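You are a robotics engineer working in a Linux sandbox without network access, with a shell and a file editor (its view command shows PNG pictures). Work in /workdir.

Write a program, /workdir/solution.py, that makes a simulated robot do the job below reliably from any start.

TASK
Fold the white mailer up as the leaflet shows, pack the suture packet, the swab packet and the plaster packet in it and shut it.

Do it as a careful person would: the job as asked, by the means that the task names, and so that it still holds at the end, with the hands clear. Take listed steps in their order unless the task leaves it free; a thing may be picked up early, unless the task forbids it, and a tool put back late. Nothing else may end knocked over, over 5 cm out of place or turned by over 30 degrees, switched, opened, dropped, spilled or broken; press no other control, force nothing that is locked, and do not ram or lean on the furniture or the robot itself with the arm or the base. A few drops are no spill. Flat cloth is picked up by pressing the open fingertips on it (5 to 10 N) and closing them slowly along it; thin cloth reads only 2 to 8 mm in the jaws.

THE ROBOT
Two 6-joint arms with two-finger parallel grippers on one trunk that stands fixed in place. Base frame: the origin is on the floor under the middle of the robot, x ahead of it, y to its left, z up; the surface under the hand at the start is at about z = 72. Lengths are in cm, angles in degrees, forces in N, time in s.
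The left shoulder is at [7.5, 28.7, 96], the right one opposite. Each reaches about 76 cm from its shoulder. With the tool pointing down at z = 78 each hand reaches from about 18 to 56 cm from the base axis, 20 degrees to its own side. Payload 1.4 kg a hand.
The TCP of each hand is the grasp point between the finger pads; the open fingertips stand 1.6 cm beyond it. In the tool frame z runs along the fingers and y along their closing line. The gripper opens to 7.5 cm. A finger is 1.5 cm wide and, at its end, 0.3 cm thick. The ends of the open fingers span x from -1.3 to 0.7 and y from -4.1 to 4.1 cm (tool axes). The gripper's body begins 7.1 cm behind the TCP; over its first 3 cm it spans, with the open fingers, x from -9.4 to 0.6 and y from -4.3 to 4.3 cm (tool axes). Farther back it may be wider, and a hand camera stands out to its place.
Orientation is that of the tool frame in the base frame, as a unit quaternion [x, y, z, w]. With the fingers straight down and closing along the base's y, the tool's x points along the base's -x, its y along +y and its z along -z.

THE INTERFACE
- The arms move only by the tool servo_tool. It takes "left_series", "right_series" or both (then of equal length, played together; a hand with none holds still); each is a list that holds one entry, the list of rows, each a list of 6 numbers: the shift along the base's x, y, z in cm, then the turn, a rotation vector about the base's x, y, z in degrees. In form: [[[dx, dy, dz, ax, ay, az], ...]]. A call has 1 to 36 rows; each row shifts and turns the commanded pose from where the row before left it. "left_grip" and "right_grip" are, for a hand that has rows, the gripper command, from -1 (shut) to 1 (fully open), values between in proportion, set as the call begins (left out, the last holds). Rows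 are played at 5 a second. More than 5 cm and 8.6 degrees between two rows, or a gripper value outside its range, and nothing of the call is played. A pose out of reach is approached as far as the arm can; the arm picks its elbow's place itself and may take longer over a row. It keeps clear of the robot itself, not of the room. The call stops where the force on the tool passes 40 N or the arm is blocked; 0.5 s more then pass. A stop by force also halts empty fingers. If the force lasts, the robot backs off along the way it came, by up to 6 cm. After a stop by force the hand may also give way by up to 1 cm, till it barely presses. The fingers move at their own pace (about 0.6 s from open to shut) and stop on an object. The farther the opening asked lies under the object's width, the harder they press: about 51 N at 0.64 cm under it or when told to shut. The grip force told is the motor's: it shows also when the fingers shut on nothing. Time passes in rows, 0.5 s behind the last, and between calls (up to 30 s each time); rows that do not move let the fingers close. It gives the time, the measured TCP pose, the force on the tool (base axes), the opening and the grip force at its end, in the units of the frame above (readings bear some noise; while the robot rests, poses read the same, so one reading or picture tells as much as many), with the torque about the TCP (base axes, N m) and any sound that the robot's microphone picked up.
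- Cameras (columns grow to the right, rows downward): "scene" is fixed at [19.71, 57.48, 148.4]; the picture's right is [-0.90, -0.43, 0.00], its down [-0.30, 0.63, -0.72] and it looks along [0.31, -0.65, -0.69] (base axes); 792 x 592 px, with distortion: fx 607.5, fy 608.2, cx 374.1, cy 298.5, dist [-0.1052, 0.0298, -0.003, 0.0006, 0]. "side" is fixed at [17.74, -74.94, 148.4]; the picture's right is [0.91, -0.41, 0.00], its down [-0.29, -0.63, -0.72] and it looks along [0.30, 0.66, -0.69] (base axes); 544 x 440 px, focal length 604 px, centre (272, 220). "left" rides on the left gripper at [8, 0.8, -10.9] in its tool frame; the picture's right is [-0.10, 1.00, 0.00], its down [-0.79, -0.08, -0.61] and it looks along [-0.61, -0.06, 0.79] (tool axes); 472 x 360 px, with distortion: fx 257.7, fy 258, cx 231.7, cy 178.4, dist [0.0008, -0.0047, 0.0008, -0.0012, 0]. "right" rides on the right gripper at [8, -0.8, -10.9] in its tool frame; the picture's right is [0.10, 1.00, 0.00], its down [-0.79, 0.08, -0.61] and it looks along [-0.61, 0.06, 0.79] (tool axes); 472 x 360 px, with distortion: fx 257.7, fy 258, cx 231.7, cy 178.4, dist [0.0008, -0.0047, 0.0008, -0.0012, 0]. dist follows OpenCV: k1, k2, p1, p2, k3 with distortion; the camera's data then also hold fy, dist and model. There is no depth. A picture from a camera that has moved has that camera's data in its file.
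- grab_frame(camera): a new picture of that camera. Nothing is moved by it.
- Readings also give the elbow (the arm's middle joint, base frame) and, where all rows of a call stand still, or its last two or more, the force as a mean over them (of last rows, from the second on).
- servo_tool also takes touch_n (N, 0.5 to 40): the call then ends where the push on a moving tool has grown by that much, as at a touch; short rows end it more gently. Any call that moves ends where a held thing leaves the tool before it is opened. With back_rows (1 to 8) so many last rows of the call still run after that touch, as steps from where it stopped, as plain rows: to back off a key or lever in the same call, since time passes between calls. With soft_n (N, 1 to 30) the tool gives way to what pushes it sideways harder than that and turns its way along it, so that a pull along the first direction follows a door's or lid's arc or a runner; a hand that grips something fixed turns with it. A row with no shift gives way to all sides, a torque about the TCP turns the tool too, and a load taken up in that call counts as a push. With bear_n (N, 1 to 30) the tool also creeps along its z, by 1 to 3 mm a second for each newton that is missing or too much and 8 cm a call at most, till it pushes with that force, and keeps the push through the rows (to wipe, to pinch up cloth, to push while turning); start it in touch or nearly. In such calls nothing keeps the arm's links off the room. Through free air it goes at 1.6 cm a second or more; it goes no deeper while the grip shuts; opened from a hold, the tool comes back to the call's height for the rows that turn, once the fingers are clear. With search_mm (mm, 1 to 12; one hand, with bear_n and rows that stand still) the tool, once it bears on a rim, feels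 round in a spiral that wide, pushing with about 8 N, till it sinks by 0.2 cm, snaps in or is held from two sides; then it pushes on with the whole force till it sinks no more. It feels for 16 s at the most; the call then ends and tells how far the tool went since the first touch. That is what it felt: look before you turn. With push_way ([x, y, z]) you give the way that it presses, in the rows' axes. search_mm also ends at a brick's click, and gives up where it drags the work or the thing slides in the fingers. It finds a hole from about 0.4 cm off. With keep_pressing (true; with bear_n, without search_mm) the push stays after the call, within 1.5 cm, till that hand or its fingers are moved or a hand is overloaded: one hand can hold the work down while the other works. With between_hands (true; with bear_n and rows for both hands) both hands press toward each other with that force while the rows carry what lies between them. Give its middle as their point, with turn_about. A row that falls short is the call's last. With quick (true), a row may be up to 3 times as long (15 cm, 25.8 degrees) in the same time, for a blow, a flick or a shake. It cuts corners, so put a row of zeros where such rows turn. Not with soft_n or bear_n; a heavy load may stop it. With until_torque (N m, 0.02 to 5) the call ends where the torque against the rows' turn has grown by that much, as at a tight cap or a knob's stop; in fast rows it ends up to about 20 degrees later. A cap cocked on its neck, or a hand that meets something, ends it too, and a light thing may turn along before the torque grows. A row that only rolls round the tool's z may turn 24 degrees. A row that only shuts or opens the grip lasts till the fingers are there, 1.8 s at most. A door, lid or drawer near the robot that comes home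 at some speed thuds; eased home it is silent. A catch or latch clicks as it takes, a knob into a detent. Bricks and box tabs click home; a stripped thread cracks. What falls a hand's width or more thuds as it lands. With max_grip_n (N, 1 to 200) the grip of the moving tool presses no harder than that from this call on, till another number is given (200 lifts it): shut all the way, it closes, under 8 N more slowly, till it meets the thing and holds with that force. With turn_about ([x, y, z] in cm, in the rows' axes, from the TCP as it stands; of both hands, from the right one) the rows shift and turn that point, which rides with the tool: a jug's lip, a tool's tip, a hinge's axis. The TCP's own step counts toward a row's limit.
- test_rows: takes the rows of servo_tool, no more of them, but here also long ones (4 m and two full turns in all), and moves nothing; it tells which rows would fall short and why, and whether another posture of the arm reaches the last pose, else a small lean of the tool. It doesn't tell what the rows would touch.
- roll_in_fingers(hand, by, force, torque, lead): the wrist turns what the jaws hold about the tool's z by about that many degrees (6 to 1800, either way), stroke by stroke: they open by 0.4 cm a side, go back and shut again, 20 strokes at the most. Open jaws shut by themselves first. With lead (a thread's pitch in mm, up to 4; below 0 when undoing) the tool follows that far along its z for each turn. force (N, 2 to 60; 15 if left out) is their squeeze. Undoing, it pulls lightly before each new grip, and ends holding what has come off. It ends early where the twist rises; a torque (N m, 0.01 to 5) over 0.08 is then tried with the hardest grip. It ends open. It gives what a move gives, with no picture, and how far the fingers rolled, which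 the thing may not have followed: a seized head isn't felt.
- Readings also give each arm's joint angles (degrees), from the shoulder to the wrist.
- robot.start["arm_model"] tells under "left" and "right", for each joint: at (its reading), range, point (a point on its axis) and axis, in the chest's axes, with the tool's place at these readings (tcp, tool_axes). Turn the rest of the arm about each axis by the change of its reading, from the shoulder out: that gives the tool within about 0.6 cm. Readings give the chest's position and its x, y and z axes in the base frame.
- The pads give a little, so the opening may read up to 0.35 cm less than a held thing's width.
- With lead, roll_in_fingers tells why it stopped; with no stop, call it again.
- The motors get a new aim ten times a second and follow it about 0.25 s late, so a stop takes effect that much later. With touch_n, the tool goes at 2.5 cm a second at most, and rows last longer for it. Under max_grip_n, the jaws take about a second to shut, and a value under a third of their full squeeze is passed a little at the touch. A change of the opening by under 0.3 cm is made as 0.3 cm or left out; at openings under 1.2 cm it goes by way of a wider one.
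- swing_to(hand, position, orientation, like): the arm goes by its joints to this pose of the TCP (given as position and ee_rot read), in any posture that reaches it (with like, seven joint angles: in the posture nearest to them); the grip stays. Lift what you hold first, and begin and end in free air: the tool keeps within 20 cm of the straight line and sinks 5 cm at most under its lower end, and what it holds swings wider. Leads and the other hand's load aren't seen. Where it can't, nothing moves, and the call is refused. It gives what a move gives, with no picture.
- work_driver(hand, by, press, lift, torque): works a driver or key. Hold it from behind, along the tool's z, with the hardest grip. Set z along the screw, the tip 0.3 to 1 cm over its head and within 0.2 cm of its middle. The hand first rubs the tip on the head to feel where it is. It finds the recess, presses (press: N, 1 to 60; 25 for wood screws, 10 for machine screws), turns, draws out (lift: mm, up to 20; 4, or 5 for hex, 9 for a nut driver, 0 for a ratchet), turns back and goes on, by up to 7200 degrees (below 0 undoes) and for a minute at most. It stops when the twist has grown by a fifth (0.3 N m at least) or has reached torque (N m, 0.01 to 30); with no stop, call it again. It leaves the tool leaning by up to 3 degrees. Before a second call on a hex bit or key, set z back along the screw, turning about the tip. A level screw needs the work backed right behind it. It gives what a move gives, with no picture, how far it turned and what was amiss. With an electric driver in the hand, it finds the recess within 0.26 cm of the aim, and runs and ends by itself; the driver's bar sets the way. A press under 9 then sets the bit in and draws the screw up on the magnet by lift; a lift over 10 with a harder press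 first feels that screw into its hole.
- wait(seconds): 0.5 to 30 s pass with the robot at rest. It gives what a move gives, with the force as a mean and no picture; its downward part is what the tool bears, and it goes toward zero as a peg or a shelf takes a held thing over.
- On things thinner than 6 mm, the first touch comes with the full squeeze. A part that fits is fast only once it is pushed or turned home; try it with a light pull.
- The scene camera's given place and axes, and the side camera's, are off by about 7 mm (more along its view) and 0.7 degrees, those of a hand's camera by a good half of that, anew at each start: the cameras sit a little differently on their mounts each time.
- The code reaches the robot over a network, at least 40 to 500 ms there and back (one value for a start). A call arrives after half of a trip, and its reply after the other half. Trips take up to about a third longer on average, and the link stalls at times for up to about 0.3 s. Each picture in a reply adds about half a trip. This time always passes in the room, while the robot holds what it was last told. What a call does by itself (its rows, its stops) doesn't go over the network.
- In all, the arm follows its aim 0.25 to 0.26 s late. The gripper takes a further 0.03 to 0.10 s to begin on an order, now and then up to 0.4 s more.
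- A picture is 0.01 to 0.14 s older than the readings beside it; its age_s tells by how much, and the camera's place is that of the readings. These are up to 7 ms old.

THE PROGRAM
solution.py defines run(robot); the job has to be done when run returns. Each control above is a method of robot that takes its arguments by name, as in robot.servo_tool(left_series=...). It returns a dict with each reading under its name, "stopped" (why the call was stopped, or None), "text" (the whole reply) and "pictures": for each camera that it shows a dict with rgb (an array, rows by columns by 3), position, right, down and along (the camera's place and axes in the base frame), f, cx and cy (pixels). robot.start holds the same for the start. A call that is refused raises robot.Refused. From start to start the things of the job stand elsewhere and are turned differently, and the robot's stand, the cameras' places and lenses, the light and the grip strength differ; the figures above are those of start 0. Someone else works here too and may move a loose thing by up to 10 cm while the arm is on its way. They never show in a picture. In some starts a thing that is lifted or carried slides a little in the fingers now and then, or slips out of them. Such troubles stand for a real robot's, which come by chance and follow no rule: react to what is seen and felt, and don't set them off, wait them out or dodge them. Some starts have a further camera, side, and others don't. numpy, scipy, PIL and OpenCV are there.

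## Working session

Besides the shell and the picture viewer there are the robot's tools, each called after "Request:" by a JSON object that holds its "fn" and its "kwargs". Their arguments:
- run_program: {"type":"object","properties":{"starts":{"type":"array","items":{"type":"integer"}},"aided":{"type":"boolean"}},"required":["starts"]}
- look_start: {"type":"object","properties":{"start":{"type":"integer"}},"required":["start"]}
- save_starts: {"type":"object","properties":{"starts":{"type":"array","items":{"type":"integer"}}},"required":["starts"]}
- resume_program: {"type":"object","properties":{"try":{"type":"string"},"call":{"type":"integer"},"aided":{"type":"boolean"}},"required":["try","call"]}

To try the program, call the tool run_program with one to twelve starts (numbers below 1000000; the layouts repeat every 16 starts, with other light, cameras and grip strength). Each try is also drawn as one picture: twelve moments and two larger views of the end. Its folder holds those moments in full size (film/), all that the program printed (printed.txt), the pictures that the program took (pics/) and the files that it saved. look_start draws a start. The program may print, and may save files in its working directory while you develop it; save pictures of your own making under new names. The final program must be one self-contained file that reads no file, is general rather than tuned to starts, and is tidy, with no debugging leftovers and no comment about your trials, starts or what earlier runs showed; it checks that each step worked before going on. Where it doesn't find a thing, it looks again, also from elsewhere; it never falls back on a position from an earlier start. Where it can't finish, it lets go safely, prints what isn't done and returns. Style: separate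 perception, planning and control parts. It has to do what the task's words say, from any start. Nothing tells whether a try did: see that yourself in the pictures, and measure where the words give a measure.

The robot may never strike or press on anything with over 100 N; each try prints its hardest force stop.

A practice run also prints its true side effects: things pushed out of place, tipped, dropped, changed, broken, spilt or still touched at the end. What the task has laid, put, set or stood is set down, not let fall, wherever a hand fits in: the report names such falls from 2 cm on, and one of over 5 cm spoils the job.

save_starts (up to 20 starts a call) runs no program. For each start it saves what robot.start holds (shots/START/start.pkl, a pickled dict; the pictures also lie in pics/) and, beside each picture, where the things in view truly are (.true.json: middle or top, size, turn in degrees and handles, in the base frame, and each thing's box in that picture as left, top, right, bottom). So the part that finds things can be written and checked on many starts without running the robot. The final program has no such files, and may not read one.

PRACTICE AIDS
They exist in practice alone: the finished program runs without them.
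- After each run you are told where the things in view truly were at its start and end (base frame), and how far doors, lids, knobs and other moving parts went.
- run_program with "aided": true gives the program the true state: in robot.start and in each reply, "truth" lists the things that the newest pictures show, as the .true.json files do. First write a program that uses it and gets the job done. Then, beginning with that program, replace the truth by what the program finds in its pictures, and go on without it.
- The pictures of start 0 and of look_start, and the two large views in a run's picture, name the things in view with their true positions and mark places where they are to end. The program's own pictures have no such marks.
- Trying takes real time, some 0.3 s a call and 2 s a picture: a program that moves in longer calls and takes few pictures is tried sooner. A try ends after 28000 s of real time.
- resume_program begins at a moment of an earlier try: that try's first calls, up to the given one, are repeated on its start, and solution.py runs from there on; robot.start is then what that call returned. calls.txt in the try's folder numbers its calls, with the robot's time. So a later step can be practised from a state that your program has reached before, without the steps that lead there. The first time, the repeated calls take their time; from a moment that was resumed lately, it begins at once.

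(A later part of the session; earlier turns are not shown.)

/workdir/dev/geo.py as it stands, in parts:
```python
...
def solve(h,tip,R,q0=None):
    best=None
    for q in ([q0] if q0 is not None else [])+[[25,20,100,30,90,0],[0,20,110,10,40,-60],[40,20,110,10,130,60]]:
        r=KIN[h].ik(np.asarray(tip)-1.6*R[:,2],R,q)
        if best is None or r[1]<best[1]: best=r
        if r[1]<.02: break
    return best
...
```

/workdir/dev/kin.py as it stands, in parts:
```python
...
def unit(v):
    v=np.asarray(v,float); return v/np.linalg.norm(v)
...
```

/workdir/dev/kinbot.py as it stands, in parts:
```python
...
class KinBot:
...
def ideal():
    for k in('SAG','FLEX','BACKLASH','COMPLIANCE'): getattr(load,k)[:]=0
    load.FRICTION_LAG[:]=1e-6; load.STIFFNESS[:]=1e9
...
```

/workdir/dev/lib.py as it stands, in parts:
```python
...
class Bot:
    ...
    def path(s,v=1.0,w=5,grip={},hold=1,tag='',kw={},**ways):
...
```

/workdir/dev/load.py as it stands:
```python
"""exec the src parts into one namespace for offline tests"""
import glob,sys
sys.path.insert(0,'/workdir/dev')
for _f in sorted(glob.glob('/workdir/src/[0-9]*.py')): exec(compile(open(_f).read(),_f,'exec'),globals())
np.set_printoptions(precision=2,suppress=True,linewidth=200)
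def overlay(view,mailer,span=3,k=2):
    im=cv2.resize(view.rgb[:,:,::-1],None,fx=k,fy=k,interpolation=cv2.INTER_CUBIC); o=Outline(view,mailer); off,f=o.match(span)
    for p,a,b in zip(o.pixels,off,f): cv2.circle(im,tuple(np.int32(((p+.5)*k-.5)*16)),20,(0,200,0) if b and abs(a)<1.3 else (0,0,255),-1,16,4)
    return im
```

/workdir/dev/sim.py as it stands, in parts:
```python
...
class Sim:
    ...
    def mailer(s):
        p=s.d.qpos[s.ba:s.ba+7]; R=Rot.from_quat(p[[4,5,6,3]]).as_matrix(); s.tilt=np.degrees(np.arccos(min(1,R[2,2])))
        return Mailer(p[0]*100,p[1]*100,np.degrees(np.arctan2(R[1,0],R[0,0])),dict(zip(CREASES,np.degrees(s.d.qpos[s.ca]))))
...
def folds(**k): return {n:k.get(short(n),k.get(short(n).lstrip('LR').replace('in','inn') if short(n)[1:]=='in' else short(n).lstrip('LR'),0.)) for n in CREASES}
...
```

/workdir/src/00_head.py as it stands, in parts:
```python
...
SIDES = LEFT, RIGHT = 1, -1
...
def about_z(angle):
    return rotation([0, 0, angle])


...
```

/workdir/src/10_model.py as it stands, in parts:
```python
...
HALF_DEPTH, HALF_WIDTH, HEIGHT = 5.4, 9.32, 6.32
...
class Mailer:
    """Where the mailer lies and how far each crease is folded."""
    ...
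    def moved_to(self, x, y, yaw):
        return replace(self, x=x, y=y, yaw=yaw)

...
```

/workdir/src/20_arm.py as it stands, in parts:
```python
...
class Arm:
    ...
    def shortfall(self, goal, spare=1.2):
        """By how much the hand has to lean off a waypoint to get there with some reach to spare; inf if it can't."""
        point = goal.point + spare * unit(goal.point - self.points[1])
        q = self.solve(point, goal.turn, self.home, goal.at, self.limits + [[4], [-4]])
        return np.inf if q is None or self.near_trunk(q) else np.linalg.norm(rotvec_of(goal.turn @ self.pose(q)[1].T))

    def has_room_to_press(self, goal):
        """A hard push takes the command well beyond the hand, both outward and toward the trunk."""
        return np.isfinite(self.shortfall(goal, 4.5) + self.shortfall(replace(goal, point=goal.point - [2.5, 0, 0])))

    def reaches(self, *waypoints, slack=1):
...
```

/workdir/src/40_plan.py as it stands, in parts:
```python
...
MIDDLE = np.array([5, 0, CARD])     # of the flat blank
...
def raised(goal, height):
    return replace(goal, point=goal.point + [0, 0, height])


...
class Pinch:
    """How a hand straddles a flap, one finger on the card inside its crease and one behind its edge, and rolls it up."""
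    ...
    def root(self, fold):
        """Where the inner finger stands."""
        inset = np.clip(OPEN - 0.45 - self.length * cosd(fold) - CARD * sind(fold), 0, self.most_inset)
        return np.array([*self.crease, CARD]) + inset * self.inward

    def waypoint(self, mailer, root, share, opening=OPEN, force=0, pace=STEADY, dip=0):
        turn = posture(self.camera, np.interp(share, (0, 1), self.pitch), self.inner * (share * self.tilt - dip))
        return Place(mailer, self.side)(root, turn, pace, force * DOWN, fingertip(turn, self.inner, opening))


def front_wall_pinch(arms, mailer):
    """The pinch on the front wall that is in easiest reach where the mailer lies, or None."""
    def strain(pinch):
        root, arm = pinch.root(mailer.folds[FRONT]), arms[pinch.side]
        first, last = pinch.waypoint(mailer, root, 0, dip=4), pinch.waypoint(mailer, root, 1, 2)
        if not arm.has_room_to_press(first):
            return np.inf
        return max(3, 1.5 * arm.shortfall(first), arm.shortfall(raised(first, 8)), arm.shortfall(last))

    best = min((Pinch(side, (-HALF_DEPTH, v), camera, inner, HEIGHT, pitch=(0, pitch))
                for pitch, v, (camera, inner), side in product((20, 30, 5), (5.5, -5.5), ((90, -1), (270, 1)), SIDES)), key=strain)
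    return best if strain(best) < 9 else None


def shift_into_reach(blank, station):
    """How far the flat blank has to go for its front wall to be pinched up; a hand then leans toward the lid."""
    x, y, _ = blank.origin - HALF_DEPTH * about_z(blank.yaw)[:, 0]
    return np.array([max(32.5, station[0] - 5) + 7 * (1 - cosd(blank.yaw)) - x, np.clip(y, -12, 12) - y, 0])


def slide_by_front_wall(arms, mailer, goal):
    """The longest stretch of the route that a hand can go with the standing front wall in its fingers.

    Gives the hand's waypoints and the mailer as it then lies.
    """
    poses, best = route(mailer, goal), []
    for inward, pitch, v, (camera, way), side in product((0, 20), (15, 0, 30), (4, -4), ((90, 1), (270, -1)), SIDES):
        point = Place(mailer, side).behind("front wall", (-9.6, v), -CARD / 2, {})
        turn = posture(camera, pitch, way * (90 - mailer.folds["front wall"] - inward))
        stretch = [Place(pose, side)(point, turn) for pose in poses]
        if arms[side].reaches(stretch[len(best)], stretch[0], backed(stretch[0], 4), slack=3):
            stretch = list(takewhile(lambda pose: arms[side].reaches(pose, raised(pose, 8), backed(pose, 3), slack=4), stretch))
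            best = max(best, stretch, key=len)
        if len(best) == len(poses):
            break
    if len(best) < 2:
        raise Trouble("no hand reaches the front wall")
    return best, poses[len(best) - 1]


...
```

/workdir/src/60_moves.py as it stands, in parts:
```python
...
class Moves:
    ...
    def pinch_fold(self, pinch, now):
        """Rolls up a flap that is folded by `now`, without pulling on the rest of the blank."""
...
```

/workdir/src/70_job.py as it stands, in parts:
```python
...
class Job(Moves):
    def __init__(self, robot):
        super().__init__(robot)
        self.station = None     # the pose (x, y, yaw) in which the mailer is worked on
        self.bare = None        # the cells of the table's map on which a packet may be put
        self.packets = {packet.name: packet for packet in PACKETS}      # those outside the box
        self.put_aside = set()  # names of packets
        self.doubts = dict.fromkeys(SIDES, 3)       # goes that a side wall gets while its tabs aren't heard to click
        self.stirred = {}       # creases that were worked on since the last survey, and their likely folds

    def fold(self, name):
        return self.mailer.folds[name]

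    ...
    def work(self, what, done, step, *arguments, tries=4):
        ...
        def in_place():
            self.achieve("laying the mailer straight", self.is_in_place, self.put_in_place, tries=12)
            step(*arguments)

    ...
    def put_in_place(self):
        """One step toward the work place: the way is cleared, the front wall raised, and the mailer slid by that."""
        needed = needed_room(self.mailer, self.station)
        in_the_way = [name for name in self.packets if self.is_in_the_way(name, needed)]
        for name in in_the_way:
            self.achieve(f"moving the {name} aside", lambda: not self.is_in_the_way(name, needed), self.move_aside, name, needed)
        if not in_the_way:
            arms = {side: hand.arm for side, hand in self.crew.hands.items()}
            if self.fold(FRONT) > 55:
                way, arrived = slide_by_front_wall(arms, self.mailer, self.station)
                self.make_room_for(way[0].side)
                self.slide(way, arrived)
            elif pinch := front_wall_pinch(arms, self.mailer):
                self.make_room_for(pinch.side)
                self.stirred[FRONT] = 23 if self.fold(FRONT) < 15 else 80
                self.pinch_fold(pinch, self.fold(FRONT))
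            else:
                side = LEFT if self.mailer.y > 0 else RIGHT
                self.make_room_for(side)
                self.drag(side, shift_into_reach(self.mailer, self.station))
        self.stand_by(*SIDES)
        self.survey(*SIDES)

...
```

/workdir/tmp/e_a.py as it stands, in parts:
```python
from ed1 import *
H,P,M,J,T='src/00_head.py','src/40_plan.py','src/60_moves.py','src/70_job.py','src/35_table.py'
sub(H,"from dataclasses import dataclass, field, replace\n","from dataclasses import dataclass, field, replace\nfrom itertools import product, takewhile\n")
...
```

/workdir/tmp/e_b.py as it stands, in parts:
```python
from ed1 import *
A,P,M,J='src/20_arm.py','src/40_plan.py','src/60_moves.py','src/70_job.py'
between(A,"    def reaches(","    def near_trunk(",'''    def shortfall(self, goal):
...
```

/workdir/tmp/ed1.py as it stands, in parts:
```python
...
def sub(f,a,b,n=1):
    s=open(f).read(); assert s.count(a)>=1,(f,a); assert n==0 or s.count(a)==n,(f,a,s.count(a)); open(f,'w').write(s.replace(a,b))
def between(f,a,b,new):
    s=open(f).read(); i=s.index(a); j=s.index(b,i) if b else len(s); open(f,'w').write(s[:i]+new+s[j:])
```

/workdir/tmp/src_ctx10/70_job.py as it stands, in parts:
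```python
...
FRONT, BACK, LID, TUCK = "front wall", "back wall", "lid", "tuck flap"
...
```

```bash
cd /workdir; cat > tmp/p6.py <<'EOF'
import sys; sys.path.insert(0,'/workdir/dev')
from kinbot import *
ideal()
bot=KinBot(3); arms={s:Arm(bot.st,s) for s in SIDES}
L=[(44,-10,-6),(39,-19,7),(34,12,12),(35,6,-2),(41,8,23),(46,-14,-63),(38,-6,-20),(42,-15,16),(39,10,-5),(44,-12,2),(49,-18,106),(36,-4,-19),(36,1,125),(34,7,0)]+[(x,-15,180) for x in(49,47,46,45,44,43,42,41)]
for l in L:
    M=Mailer(*l); p=front_wall_pinch(arms,M)
    if p is None: print(l,None); continue
    a=arms[p.side]; r=p.root(0); qs=[a.solve(w.point,w.turn,a.home,w.at,a.limits) for w in(p.waypoint(M,r,0,dip=4),p.waypoint(M,r,1,2))]
    w=p.waypoint(M,r,0); print(l,p.side,p.crease[1],p.camera,p.pitch,'elbow %.0f %.0f'%(qs[0][2],qs[1][2]),'reach %.1f'%np.hypot(*(w.point-a.points[0])[:2]),'c %.2f'%(unit((w.point-a.points[0])*[1,1,0])@-about_z(M.yaw)[:,0]),qs[0].round(0),qs[1].round(0))
EOF
python3 tmp/p6.py
```

```text
(44, -10, -6) -1 5.5 90 (0, 30) elbow 117 56 reach 36.0 c -0.86 [ 35.  37. 117.  23.  93. -49.] [ 11.  75.  56.  86.  48. -74.]
(39, -19, 7) -1 -5.5 90 (0, 30) elbow 131 67 reach 31.9 c -0.92 [ 41.  30. 131.  16.  92. -56.] [ 17.  71.  67.  86.  53. -82.]
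(34, 12, 12) None
(35, 6, -2) None
(41, 8, 23) 1 5.5 90 (0, 20) elbow 114 80 reach 34.2 c -0.55 [ 44.  39. 114.  26.  94. -23.] [ 17.  63.  80.  64.  45. -53.]
(46, -14, -63) -1 5.5 90 (0, 20) elbow 92 109 reach 37.4 c 0.02 [35. 50. 92. 39. 94.  8.] [  8.  49. 109.  14.  39.  -7.]
(38, -6, -20) -1 5.5 90 (0, 20) elbow 117 87 reach 32.8 c -0.52 [ 49.  37. 117.  25.  94. -21.] [ 21.  60.  87.  60.  44. -52.]
(42, -15, 16) 1 5.5 90 (0, 30) elbow 29 43 reach 50.8 c -0.34 [ 60.  81.  29.  69.  94. -14.] [ 39.  80.  43.  54.  35. -20.]
(39, 10, -5) -1 5.5 90 (0, 30) elbow 79 47 reach 44.7 c -0.55 [ 59.  56.  79.  43.  94. -26.] [ 36.  78.  47.  71.  37. -44.]
(44, -12, 2) -1 -5.5 90 (0, 30) elbow 103 44 reach 40.5 c -0.84 [ 44.  44. 103.  30.  93. -48.] [ 22.  79.  44.  86.  46. -67.]
(49, -18, 106) -1 -5.5 270 (0, 20) elbow 83 111 reach 39.5 c 0.13 [  3.  54.  83.  44.  86. -13.] [ 28.  49. 111.   4. 139.  -4.]
(36, -4, -19) -1 -5.5 90 (0, 20) elbow 81 62 reach 42.6 c -0.36 [ 58.  55.  81.  43.  94. -13.] [ 34.  71.  62.  61.  40. -34.]
(36, 1, 125) 1 5.5 270 (0, 20) elbow 49 133 reach 45.7 c 1.00 [ 57.  71.  49.  64.  90. -88.] [ 47.  44. 133. -43.  64. -96.]
(34, 7, 0) None
(49, -15, 180) -1 -5.5 90 (0, 20) elbow 22 123 reach 48.6 c 0.98 [ 6. 84. 22. 78. 90. 96.] [ 18.  47. 123. -31. 123. 105.]
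(47, -15, 180) -1 -5.5 90 (0, 20) elbow 47 128 reach 46.6 c 0.98 [ 6. 72. 47. 65. 90. 96.] [ 19.  45. 128. -34. 124. 105.]
(46, -15, 180) -1 -5.5 90 (0, 20) elbow 54 131 reach 45.7 c 0.98 [ 6. 69. 54. 62. 90. 96.] [ 20.  44. 131. -35. 124. 106.]
(45, -15, 180) -1 -5.5 90 (0, 20) elbow 60 133 reach 44.7 c 0.98 [ 6. 66. 60. 59. 90. 96.] [ 21.  43. 133. -36. 124. 107.]
(44, -15, 180) -1 -5.5 90 (0, 20) elbow 65 135 reach 43.7 c 0.98 [ 6. 63. 65. 56. 90. 96.] [ 21.  42. 135. -38. 125. 107.]
(43, -15, 180) -1 -5.5 90 (0, 20) elbow 70 137 reach 42.7 c 0.98 [ 7. 61. 70. 53. 90. 97.] [ 22.  42. 137. -39. 125. 108.]
(42, -15, 180) -1 5.5 270 (0, 20) elbow 39 133 reach 45.5 c 0.89 [ 28.  76.  39.  69.  88. -62.] [ 34.  45. 133. -49.  96. -68.]
(41, -15, 180) -1 5.5 270 (0, 20) elbow 47 135 reach 44.6 c 0.89 [ 29.  72.  47.  65.  88. -61.] [ 35.  45. 135. -51.  97. -67.]
```

```bash
cd /workdir; cat > tmp/ed2.py <<'EOF'
from ed1 import *
sub('src/20_arm.py','''        return np.isfinite(self.shortfall(goal, 4.5) + self.shortfall(replace(goal, point=goal.point - [2.5, 0, 0])))
''','''        nearer = replace(goal, point=goal.point - [2.5, 0, 0])
        return self.shortfall(goal, 3.5) < self.shortfall(goal) + 1 and np.isfinite(self.shortfall(nearer))
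''')
between('src/40_plan.py','def front_wall_pinch','def slide_by_front_wall','''def front_wall_pinch(arms, mailer):
    """The pinch on the front wall that is in easiest reach where the mailer lies, or None."""
    def strain(pinch):
        root, arm = pinch.root(mailer.folds[FRONT]), arms[pinch.side]
        first, last = pinch.waypoint(mailer, root, 0, dip=pinch.dip), pinch.waypoint(mailer, root, 1, 2)
        if not arm.has_room_to_press(first):
            return np.inf
        return max(3, 1.5 * arm.shortfall(first), arm.shortfall(raised(first, 8)), arm.shortfall(last))

    def dip(side):
        """A hand that presses tips onto the finger that is farther from its shoulder."""
        outward = unit((mailer.origin - arms[side].points[0]) * [1, 1, 0])
        return 4 + 1.8 * min(outward @ about_z(mailer.yaw)[:, 0], 0)

    best = min((Pinch(side, (-HALF_DEPTH, v), camera, inner, HEIGHT, pitch=(0, pitch), dip=dip(side))
                for pitch, v, (camera, inner), side in product((20, 30, 5), (5.5, -5.5), ((90, -1), (270, 1)), SIDES)), key=strain)
    return best if strain(best) < 9 else None


def shift_into_reach(arms, blank, station):
    """The shortest drag after which the flat blank's front wall can be pinched up."""
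    middle = blank.origin + about_z(blank.yaw) @ MIDDLE
    homeward = (np.r_[station[:2], 0] + MIDDLE - middle) * [1, 1, 0]
    ways = sorted((about_z(azimuth)[:, 0] for azimuth in range(0, 360, 45)), key=lambda way: -way @ homeward)
    for length, way in product((3, 5, 8, 12), ways):
        x, y, _ = middle + length * way
        if station[0] < x < max(middle[0], 50) and abs(y) < max(abs(middle[1]), 14):
            if all(front_wall_pinch(arms, blank.moved_to(*blank.pose + share * length * way)) for share in (0.6, 1)):
                return length * way
    return homeward


''')
f='src/70_job.py'
sub(f,'shift_into_reach(self.mailer, self.station)','shift_into_reach(arms, self.mailer, self.station)')
sub(f,'self.pinch_fold(pinch, self.fold(FRONT))','self.pinch_fold(replace(pinch, dip=pinch.dip + next(self.other_dips)), self.fold(FRONT))')
sub(f,'''        self.stirred = {}       #''','''        self.other_dips = cycle((0, -1, 1))         # so that a pinch that fails isn't repeated just so
        self.stirred = {}       #''')
sub(f,'self.put_in_place, tries=12)','self.put_in_place, tries=24)')
EOF
PYTHONPATH=tmp python3 tmp/ed2.py; cat src/00_head.py; grep -n "def unit" -A3 src/*.py
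```

```text
"""Folds the white mailer up, packs the three packets in it and shuts it.

Lengths are in cm, angles in degrees, forces in N. The mailer's own frame has its origin on the
table under the middle of its floor, u toward the lid, v to the left of that and z up.
"""
import re
from contextlib import contextmanager, suppress
from dataclasses import dataclass, field, replace
from functools import partial
from itertools import product, takewhile

import cv2
import numpy as np
from scipy.ndimage import map_coordinates
from scipy.optimize import least_squares
from scipy.spatial.transform import Rotation

TABLE_Z = 72.0
SIDES = LEFT, RIGHT = 1, -1
SIDE_NAME = {LEFT: "left", RIGHT: "right"}


class Trouble(Exception):
    """A step did not go as planned."""


class FellShort(Trouble):
    """An arm could not follow its command all the way."""


class GiveUp(Exception):
    """A step has failed too often."""


# ======================================================================================
# Geometry
# ======================================================================================

def unit(vector):
    vector = np.asarray(vector, float)
    return vector / np.linalg.norm(vector, axis=-1, keepdims=True)


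def cross_matrix(a):
    return np.array([[0, -a[2], a[1]], [a[2], 0, -a[0]], [-a[1], a[0], 0]])


def rotation(rotvec):
    """Matrix of a rotation vector in degrees."""
    return cv2.Rodrigues(np.radians(np.asarray(rotvec, float)))[0]


def rotvec_of(matrix):
    return np.degrees(Rotation.from_matrix(matrix).as_rotvec())


def about_z(angle):
    return rotation([0, 0, angle])


def cosd(angle):
    return np.cos(np.radians(angle))


def sind(angle):
    return np.sin(np.radians(angle))


def wrapped(angle, period=360):
    return (angle + period / 2) % period - period / 2


def steps(first, last, most):
    """Evenly spaced values from first to last, no more than `most` apart."""
    return np.linspace(first, last, int(np.ceil(abs(last - first) / most)) + 1)


src/00_head.py:39:def unit(vector):
src/00_head.py-40-    vector = np.asarray(vector, float)
src/00_head.py-41-    return vector / np.linalg.norm(vector, axis=-1, keepdims=True)
src/00_head.py-42-
```

```bash
cd /workdir && ls src && wc -l src/* && cat src/00_head.py && cat src/50_ctl.py
```

```text
00_head.py
10_model.py
20_arm.py
30_see.py
33_track.py
35_table.py
40_plan.py
50_ctl.py
60_moves.py
70_job.py
    77 src/00_head.py
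   134 src/10_model.py
   160 src/20_arm.py
   263 src/30_see.py
   149 src/33_track.py
   126 src/35_table.py
   352 src/40_plan.py
   196 src/50_ctl.py
   426 src/60_moves.py
   361 src/70_job.py
  2244 total
"""Folds the white mailer up, packs the three packets in it and shuts it.

Lengths are in cm, angles in degrees, forces in N. The mailer's own frame has its origin on the
table under the middle of its floor, u toward the lid, v to the left of that and z up.
"""
import re
from contextlib import contextmanager, suppress
from dataclasses import dataclass, field, replace
from functools import partial
from itertools import product, takewhile

import cv2
import numpy as np
from scipy.ndimage import map_coordinates
from scipy.optimize import least_squares
from scipy.spatial.transform import Rotation

TABLE_Z = 72.0
SIDES = LEFT, RIGHT = 1, -1
SIDE_NAME = {LEFT: "left", RIGHT: "right"}


class Trouble(Exception):
    """A step did not go as planned."""


class FellShort(Trouble):
    """An arm could not follow its command all the way."""


class GiveUp(Exception):
    """A step has failed too often."""


# ======================================================================================
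# Geometry
# ======================================================================================

def unit(vector):
    vector = np.asarray(vector, float)
    return vector / np.linalg.norm(vector, axis=-1, keepdims=True)


def cross_matrix(a):
    return np.array([[0, -a[2], a[1]], [a[2], 0, -a[0]], [-a[1], a[0], 0]])


def rotation(rotvec):
    """Matrix of a rotation vector in degrees."""
    return cv2.Rodrigues(np.radians(np.asarray(rotvec, float)))[0]


def rotvec_of(matrix):
    return np.degrees(Rotation.from_matrix(matrix).as_rotvec())


def about_z(angle):
    return rotation([0, 0, angle])


def cosd(angle):
    return np.cos(np.radians(angle))


def sind(angle):
    return np.sin(np.radians(angle))


def wrapped(angle, period=360):
    return (angle + period / 2) % period - period / 2


def steps(first, last, most):
    """Evenly spaced values from first to last, no more than `most` apart."""
    return np.linspace(first, last, int(np.ceil(abs(last - first) / most)) + 1)


# ======================================================================================
# Control
# ======================================================================================

class Hand:
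    """Turns waypoints into poses to command, feeding friction, sag and the wanted push forward."""

    def __init__(self, start, side):
        self.side, self.name = side, SIDE_NAME[side]
        self.arm = Arm(start, side)
        self.read(start)
        self.forget_plan()
        self.command = self.read_pose

    def read(self, reply):
        self.joints = np.array(reply[f"{self.name}_joint angles"])[JOINTS]
        self.read_pose = (np.array(reply[f"{self.name}_position"]),
                          Rotation.from_quat(reply[f"{self.name}_ee_rot"]).as_matrix())
        self.opening = reply[f"{self.name}_opening"]
        self.squeeze = reply[f"{self.name}_grasp_force"]
        self.force = np.array(reply[f"{self.name}_wrist_force"])

    def forget_plan(self):
        """Starts afresh from the readings."""
        self.planned, self.moving, self.push, self.load = self.joints, np.zeros(6), np.zeros(3), np.zeros(6)

    def pose(self):
        return self.arm.true_pose(self.joints - FLEX * self.load, self.moving)

    def point(self, at=TIP):
        tcp, turn = self.pose()
        return tcp + turn @ at

    def eased(self, goal, most=10.5):
        """The waypoint with no more push than keeps the command so near. One farther off passes for a blocked arm."""
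        q = self.joints_for(goal.point, goal.turn, goal.at, self.planned, self.arm.home)
        give = COMPLIANCE * self.arm.torques(q, goal.point, goal.push)
        distance = np.linalg.norm(self.arm.pose(q + give)[0] - self.arm.pose(q)[0])
        return replace(goal, push=goal.push * most / max(distance, most))

    def command_for(self, q, at=TIP, push=np.zeros(3)):
        self.moving = np.clip(self.moving + 4 * (q - self.planned) / FRICTION_LAG, -1, 1)
        self.planned, self.push = q, push
        tcp, tool = self.arm.pose(q)
        self.load = self.arm.torques(q, tcp + tool @ at, push)
        aim = q + (FRICTION_LAG + BACKLASH) * self.moving - SAG * self.arm.weight_torques(q) + COMPLIANCE * self.load
        return self.arm.pose(np.clip(aim, self.arm.limits[0] + 0.5, self.arm.limits[1] - 0.5))

    def joints_for(self, point, turn, at, *seeds):
        for near in seeds or [self.planned]:
            q = self.arm.readings_for(point, turn, near, at)
            if q is not None:
                return q
        self.forget_plan()
        raise Trouble(f"the {self.name} hand can't reach {np.round(point)}")

    def commands_through(self, waypoints):
        commands = []
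        for goal in waypoints:
            tcp, turn = self.arm.true_pose(self.planned, 0)
            point, push = tcp + turn @ goal.at, self.push
            twist = rotvec_of(goal.turn @ turn.T)
            count = int(max(np.linalg.norm(goal.point - point) / goal.pace,
                            np.linalg.norm(twist) / min(7.5, 4 * goal.pace),
                            np.linalg.norm(goal.push - push) / 6)) + 1
            for share in np.arange(1, count + 1) / count:
                q = self.joints_for(point + share * (goal.point - point), rotation(twist * share) @ turn, goal.at)
                commands.append(self.command_for(q, goal.at, push + share * (goal.push - push)))
        return commands

    def commands_by_joints(self, goal):
        """The way to a waypoint along a straight line in the joints' angles."""
        first, last = self.planned, self.joints_for(goal.point, goal.turn, goal.at, self.planned, self.arm.home)
        count = int((np.abs(last - first) / [4, 4, 5, 6, 6, 8]).max()) + 1
        way = [self.arm.clear_of_trunk(first + share * (last - first)) for share in np.arange(1, count) / count]
        return [self.command_for(q) for q in [*way, last]]

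    def step_to(self, command):
        step = np.r_[command[0] - self.command[0], rotvec_of(command[1] @ self.command[1].T)]
        self.command = command
        return step

    def take_back(self, steps_not_played):
        for step in steps_not_played[::-1]:
            self.command = self.command[0] - step[:3], rotation(-step[3:]) @ self.command[1]
        self.forget_plan()

    def trim(self, gain=0.6):
        """In free air: makes up for the distance between the planned pose and the one read."""
        wanted, wanted_turn = self.arm.pose(self.planned + BACKLASH * self.moving)
        position, turn = self.arm.pose(self.joints)
        self.command = (self.command[0] + gain * (position - wanted),
                        rotation(gain * rotvec_of(turn @ wanted_turn.T)) @ self.command[1])


class Crew:
    """The two hands and the cameras."""

    def __init__(self, robot):
        self.robot = robot
        self.hands = {side: Hand(robot.start, side) for side in (LEFT, RIGHT)}
        self.fixed_cameras = [name for name in ("scene", "side") if name in robot.start["pictures"]]
        self.fixed_poses = {}       # of these cameras, as measured
        self.clicks = 0

    def send(self, hands, rows, **options):
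        """Plays one call. Tells the row in which it ended because something slipped from the fingers, if it did."""
        series = {f"{hand.name}_series": [rows[:, index].tolist()] for index, hand in enumerate(hands)}
        try:
            reply = self.robot.servo_tool(**series, **options)
        except self.robot.Refused as refusal:
            for index, hand in enumerate(hands):
                hand.take_back(rows[:, index])
            raise Trouble(str(refusal)) from refusal
        self.take(reply)
        if slipped := re.search(r"row (\d+).*left the tool", reply["stopped"] or ""):
            return int(slipped[1])
        if reply["stopped"]:
            for hand in self.hands.values():
                hand.forget_plan()
                hand.command = hand.read_pose
            raise Trouble(reply["stopped"])
        if short := next((text for key, text in reply.items() if "out of reach" in key), None):
            last = max(map(int, re.findall(r"row (\d+)", str(short))), default=len(rows))
            for index, hand in enumerate(hands):
                hand.take_back(rows[last:, index])
            raise FellShort(f"a hand fell short in {short}")
        return None

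    def take(self, reply):
        for hand in self.hands.values():
            hand.read(reply)
        self.clicks += str(reply.get("heard")).count("click")

    def play(self, commands, openings=None, rest=1, **options):
        """Plays commands ({side: poses}) together, with the grippers set to `openings` ({side: cm})."""
        openings = openings or {}
        hands = [self.hands[side] for side in {*commands, *openings}]
        own = [commands.get(hand.side) or [hand.command] for hand in hands]
        queue = [[poses[min(index, len(poses) - 1)] for poses in own] for index in range(max(map(len, own)) + rest)]
        for side, opening in openings.items():
            options[f"{SIDE_NAME[side]}_grip"] = float(np.clip(2 * opening / OPEN - 1, -1, 1))
        while queue:
            rows, taken = [], []
            while queue and len(rows) < 30:
                step = np.array([hand.step_to(pose) for hand, pose in zip(hands, queue[0])])
                parts = int((np.linalg.norm(step.reshape(-1, 2, 3), axis=2) / [4.9, 8.5]).max()) + 1
                rows += [step / parts] * parts
                taken += [None] * (parts - 1) + [queue.pop(0)]
            if slipped_in := self.send(hands, np.array(rows), **options):
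                queue[:0] = filter(None, taken[slipped_in - 1:])
                resting = {side: [hand.command] for side, hand in self.hands.items() if hand not in hands}
                for hand in self.hands.values():    # a stop takes both hands' commands back to where they are
                    hand.command = hand.read_pose
                if resting:
                    self.play(resting, rest=0)

    def follow(self, *waypoints, openings=None, **options):
        """Leads each hand through its own waypoints, both at once."""
        sides = {goal.side for goal in waypoints}
        self.play({side: self.hands[side].commands_through([goal for goal in waypoints if goal.side == side])
                   for side in sides}, openings, **options)

    def approach(self, *waypoints, **options):
        """Follows waypoints through free air and trims what is left over at the last."""
        self.follow(*waypoints, **options)
        for side in {goal.side for goal in waypoints}:
            self.hands[side].trim()

    def swing(self, *waypoints, openings=None):
        """Takes each hand through its waypoints by the joints, in free air."""
        commands = {}
        for goal in waypoints:
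            commands.setdefault(goal.side, []).extend(self.hands[goal.side].commands_by_joints(goal))
        self.play(commands, openings, rest=2)
        for side in commands:
            self.hands[side].trim(0.4)

    def grip(self, side, opening, force=200, rest=4):
        self.play({}, {side: opening}, rest=rest, max_grip_n=force)
        return self.hands[side].opening

    def look(self, camera):
        """A view from a fixed camera (by name) or from a hand's (by side)."""
        name = SIDE_NAME.get(camera, camera)
        view = View(self.robot.grab_frame(camera=name)["pictures"][name])
        if camera in self.hands:
            hand = self.hands[camera]
            view.read_pose, view.joints, view.moving = hand.read_pose, hand.joints, hand.moving
            view.hide(hand_shapes(hand.opening) @ hand.read_pose[1].T + hand.read_pose[0])
            view.position, view.axes = hand.arm.true_camera(view)
        elif camera in self.fixed_poses:
            view.position, view.axes = self.fixed_poses[camera]
        return view
```

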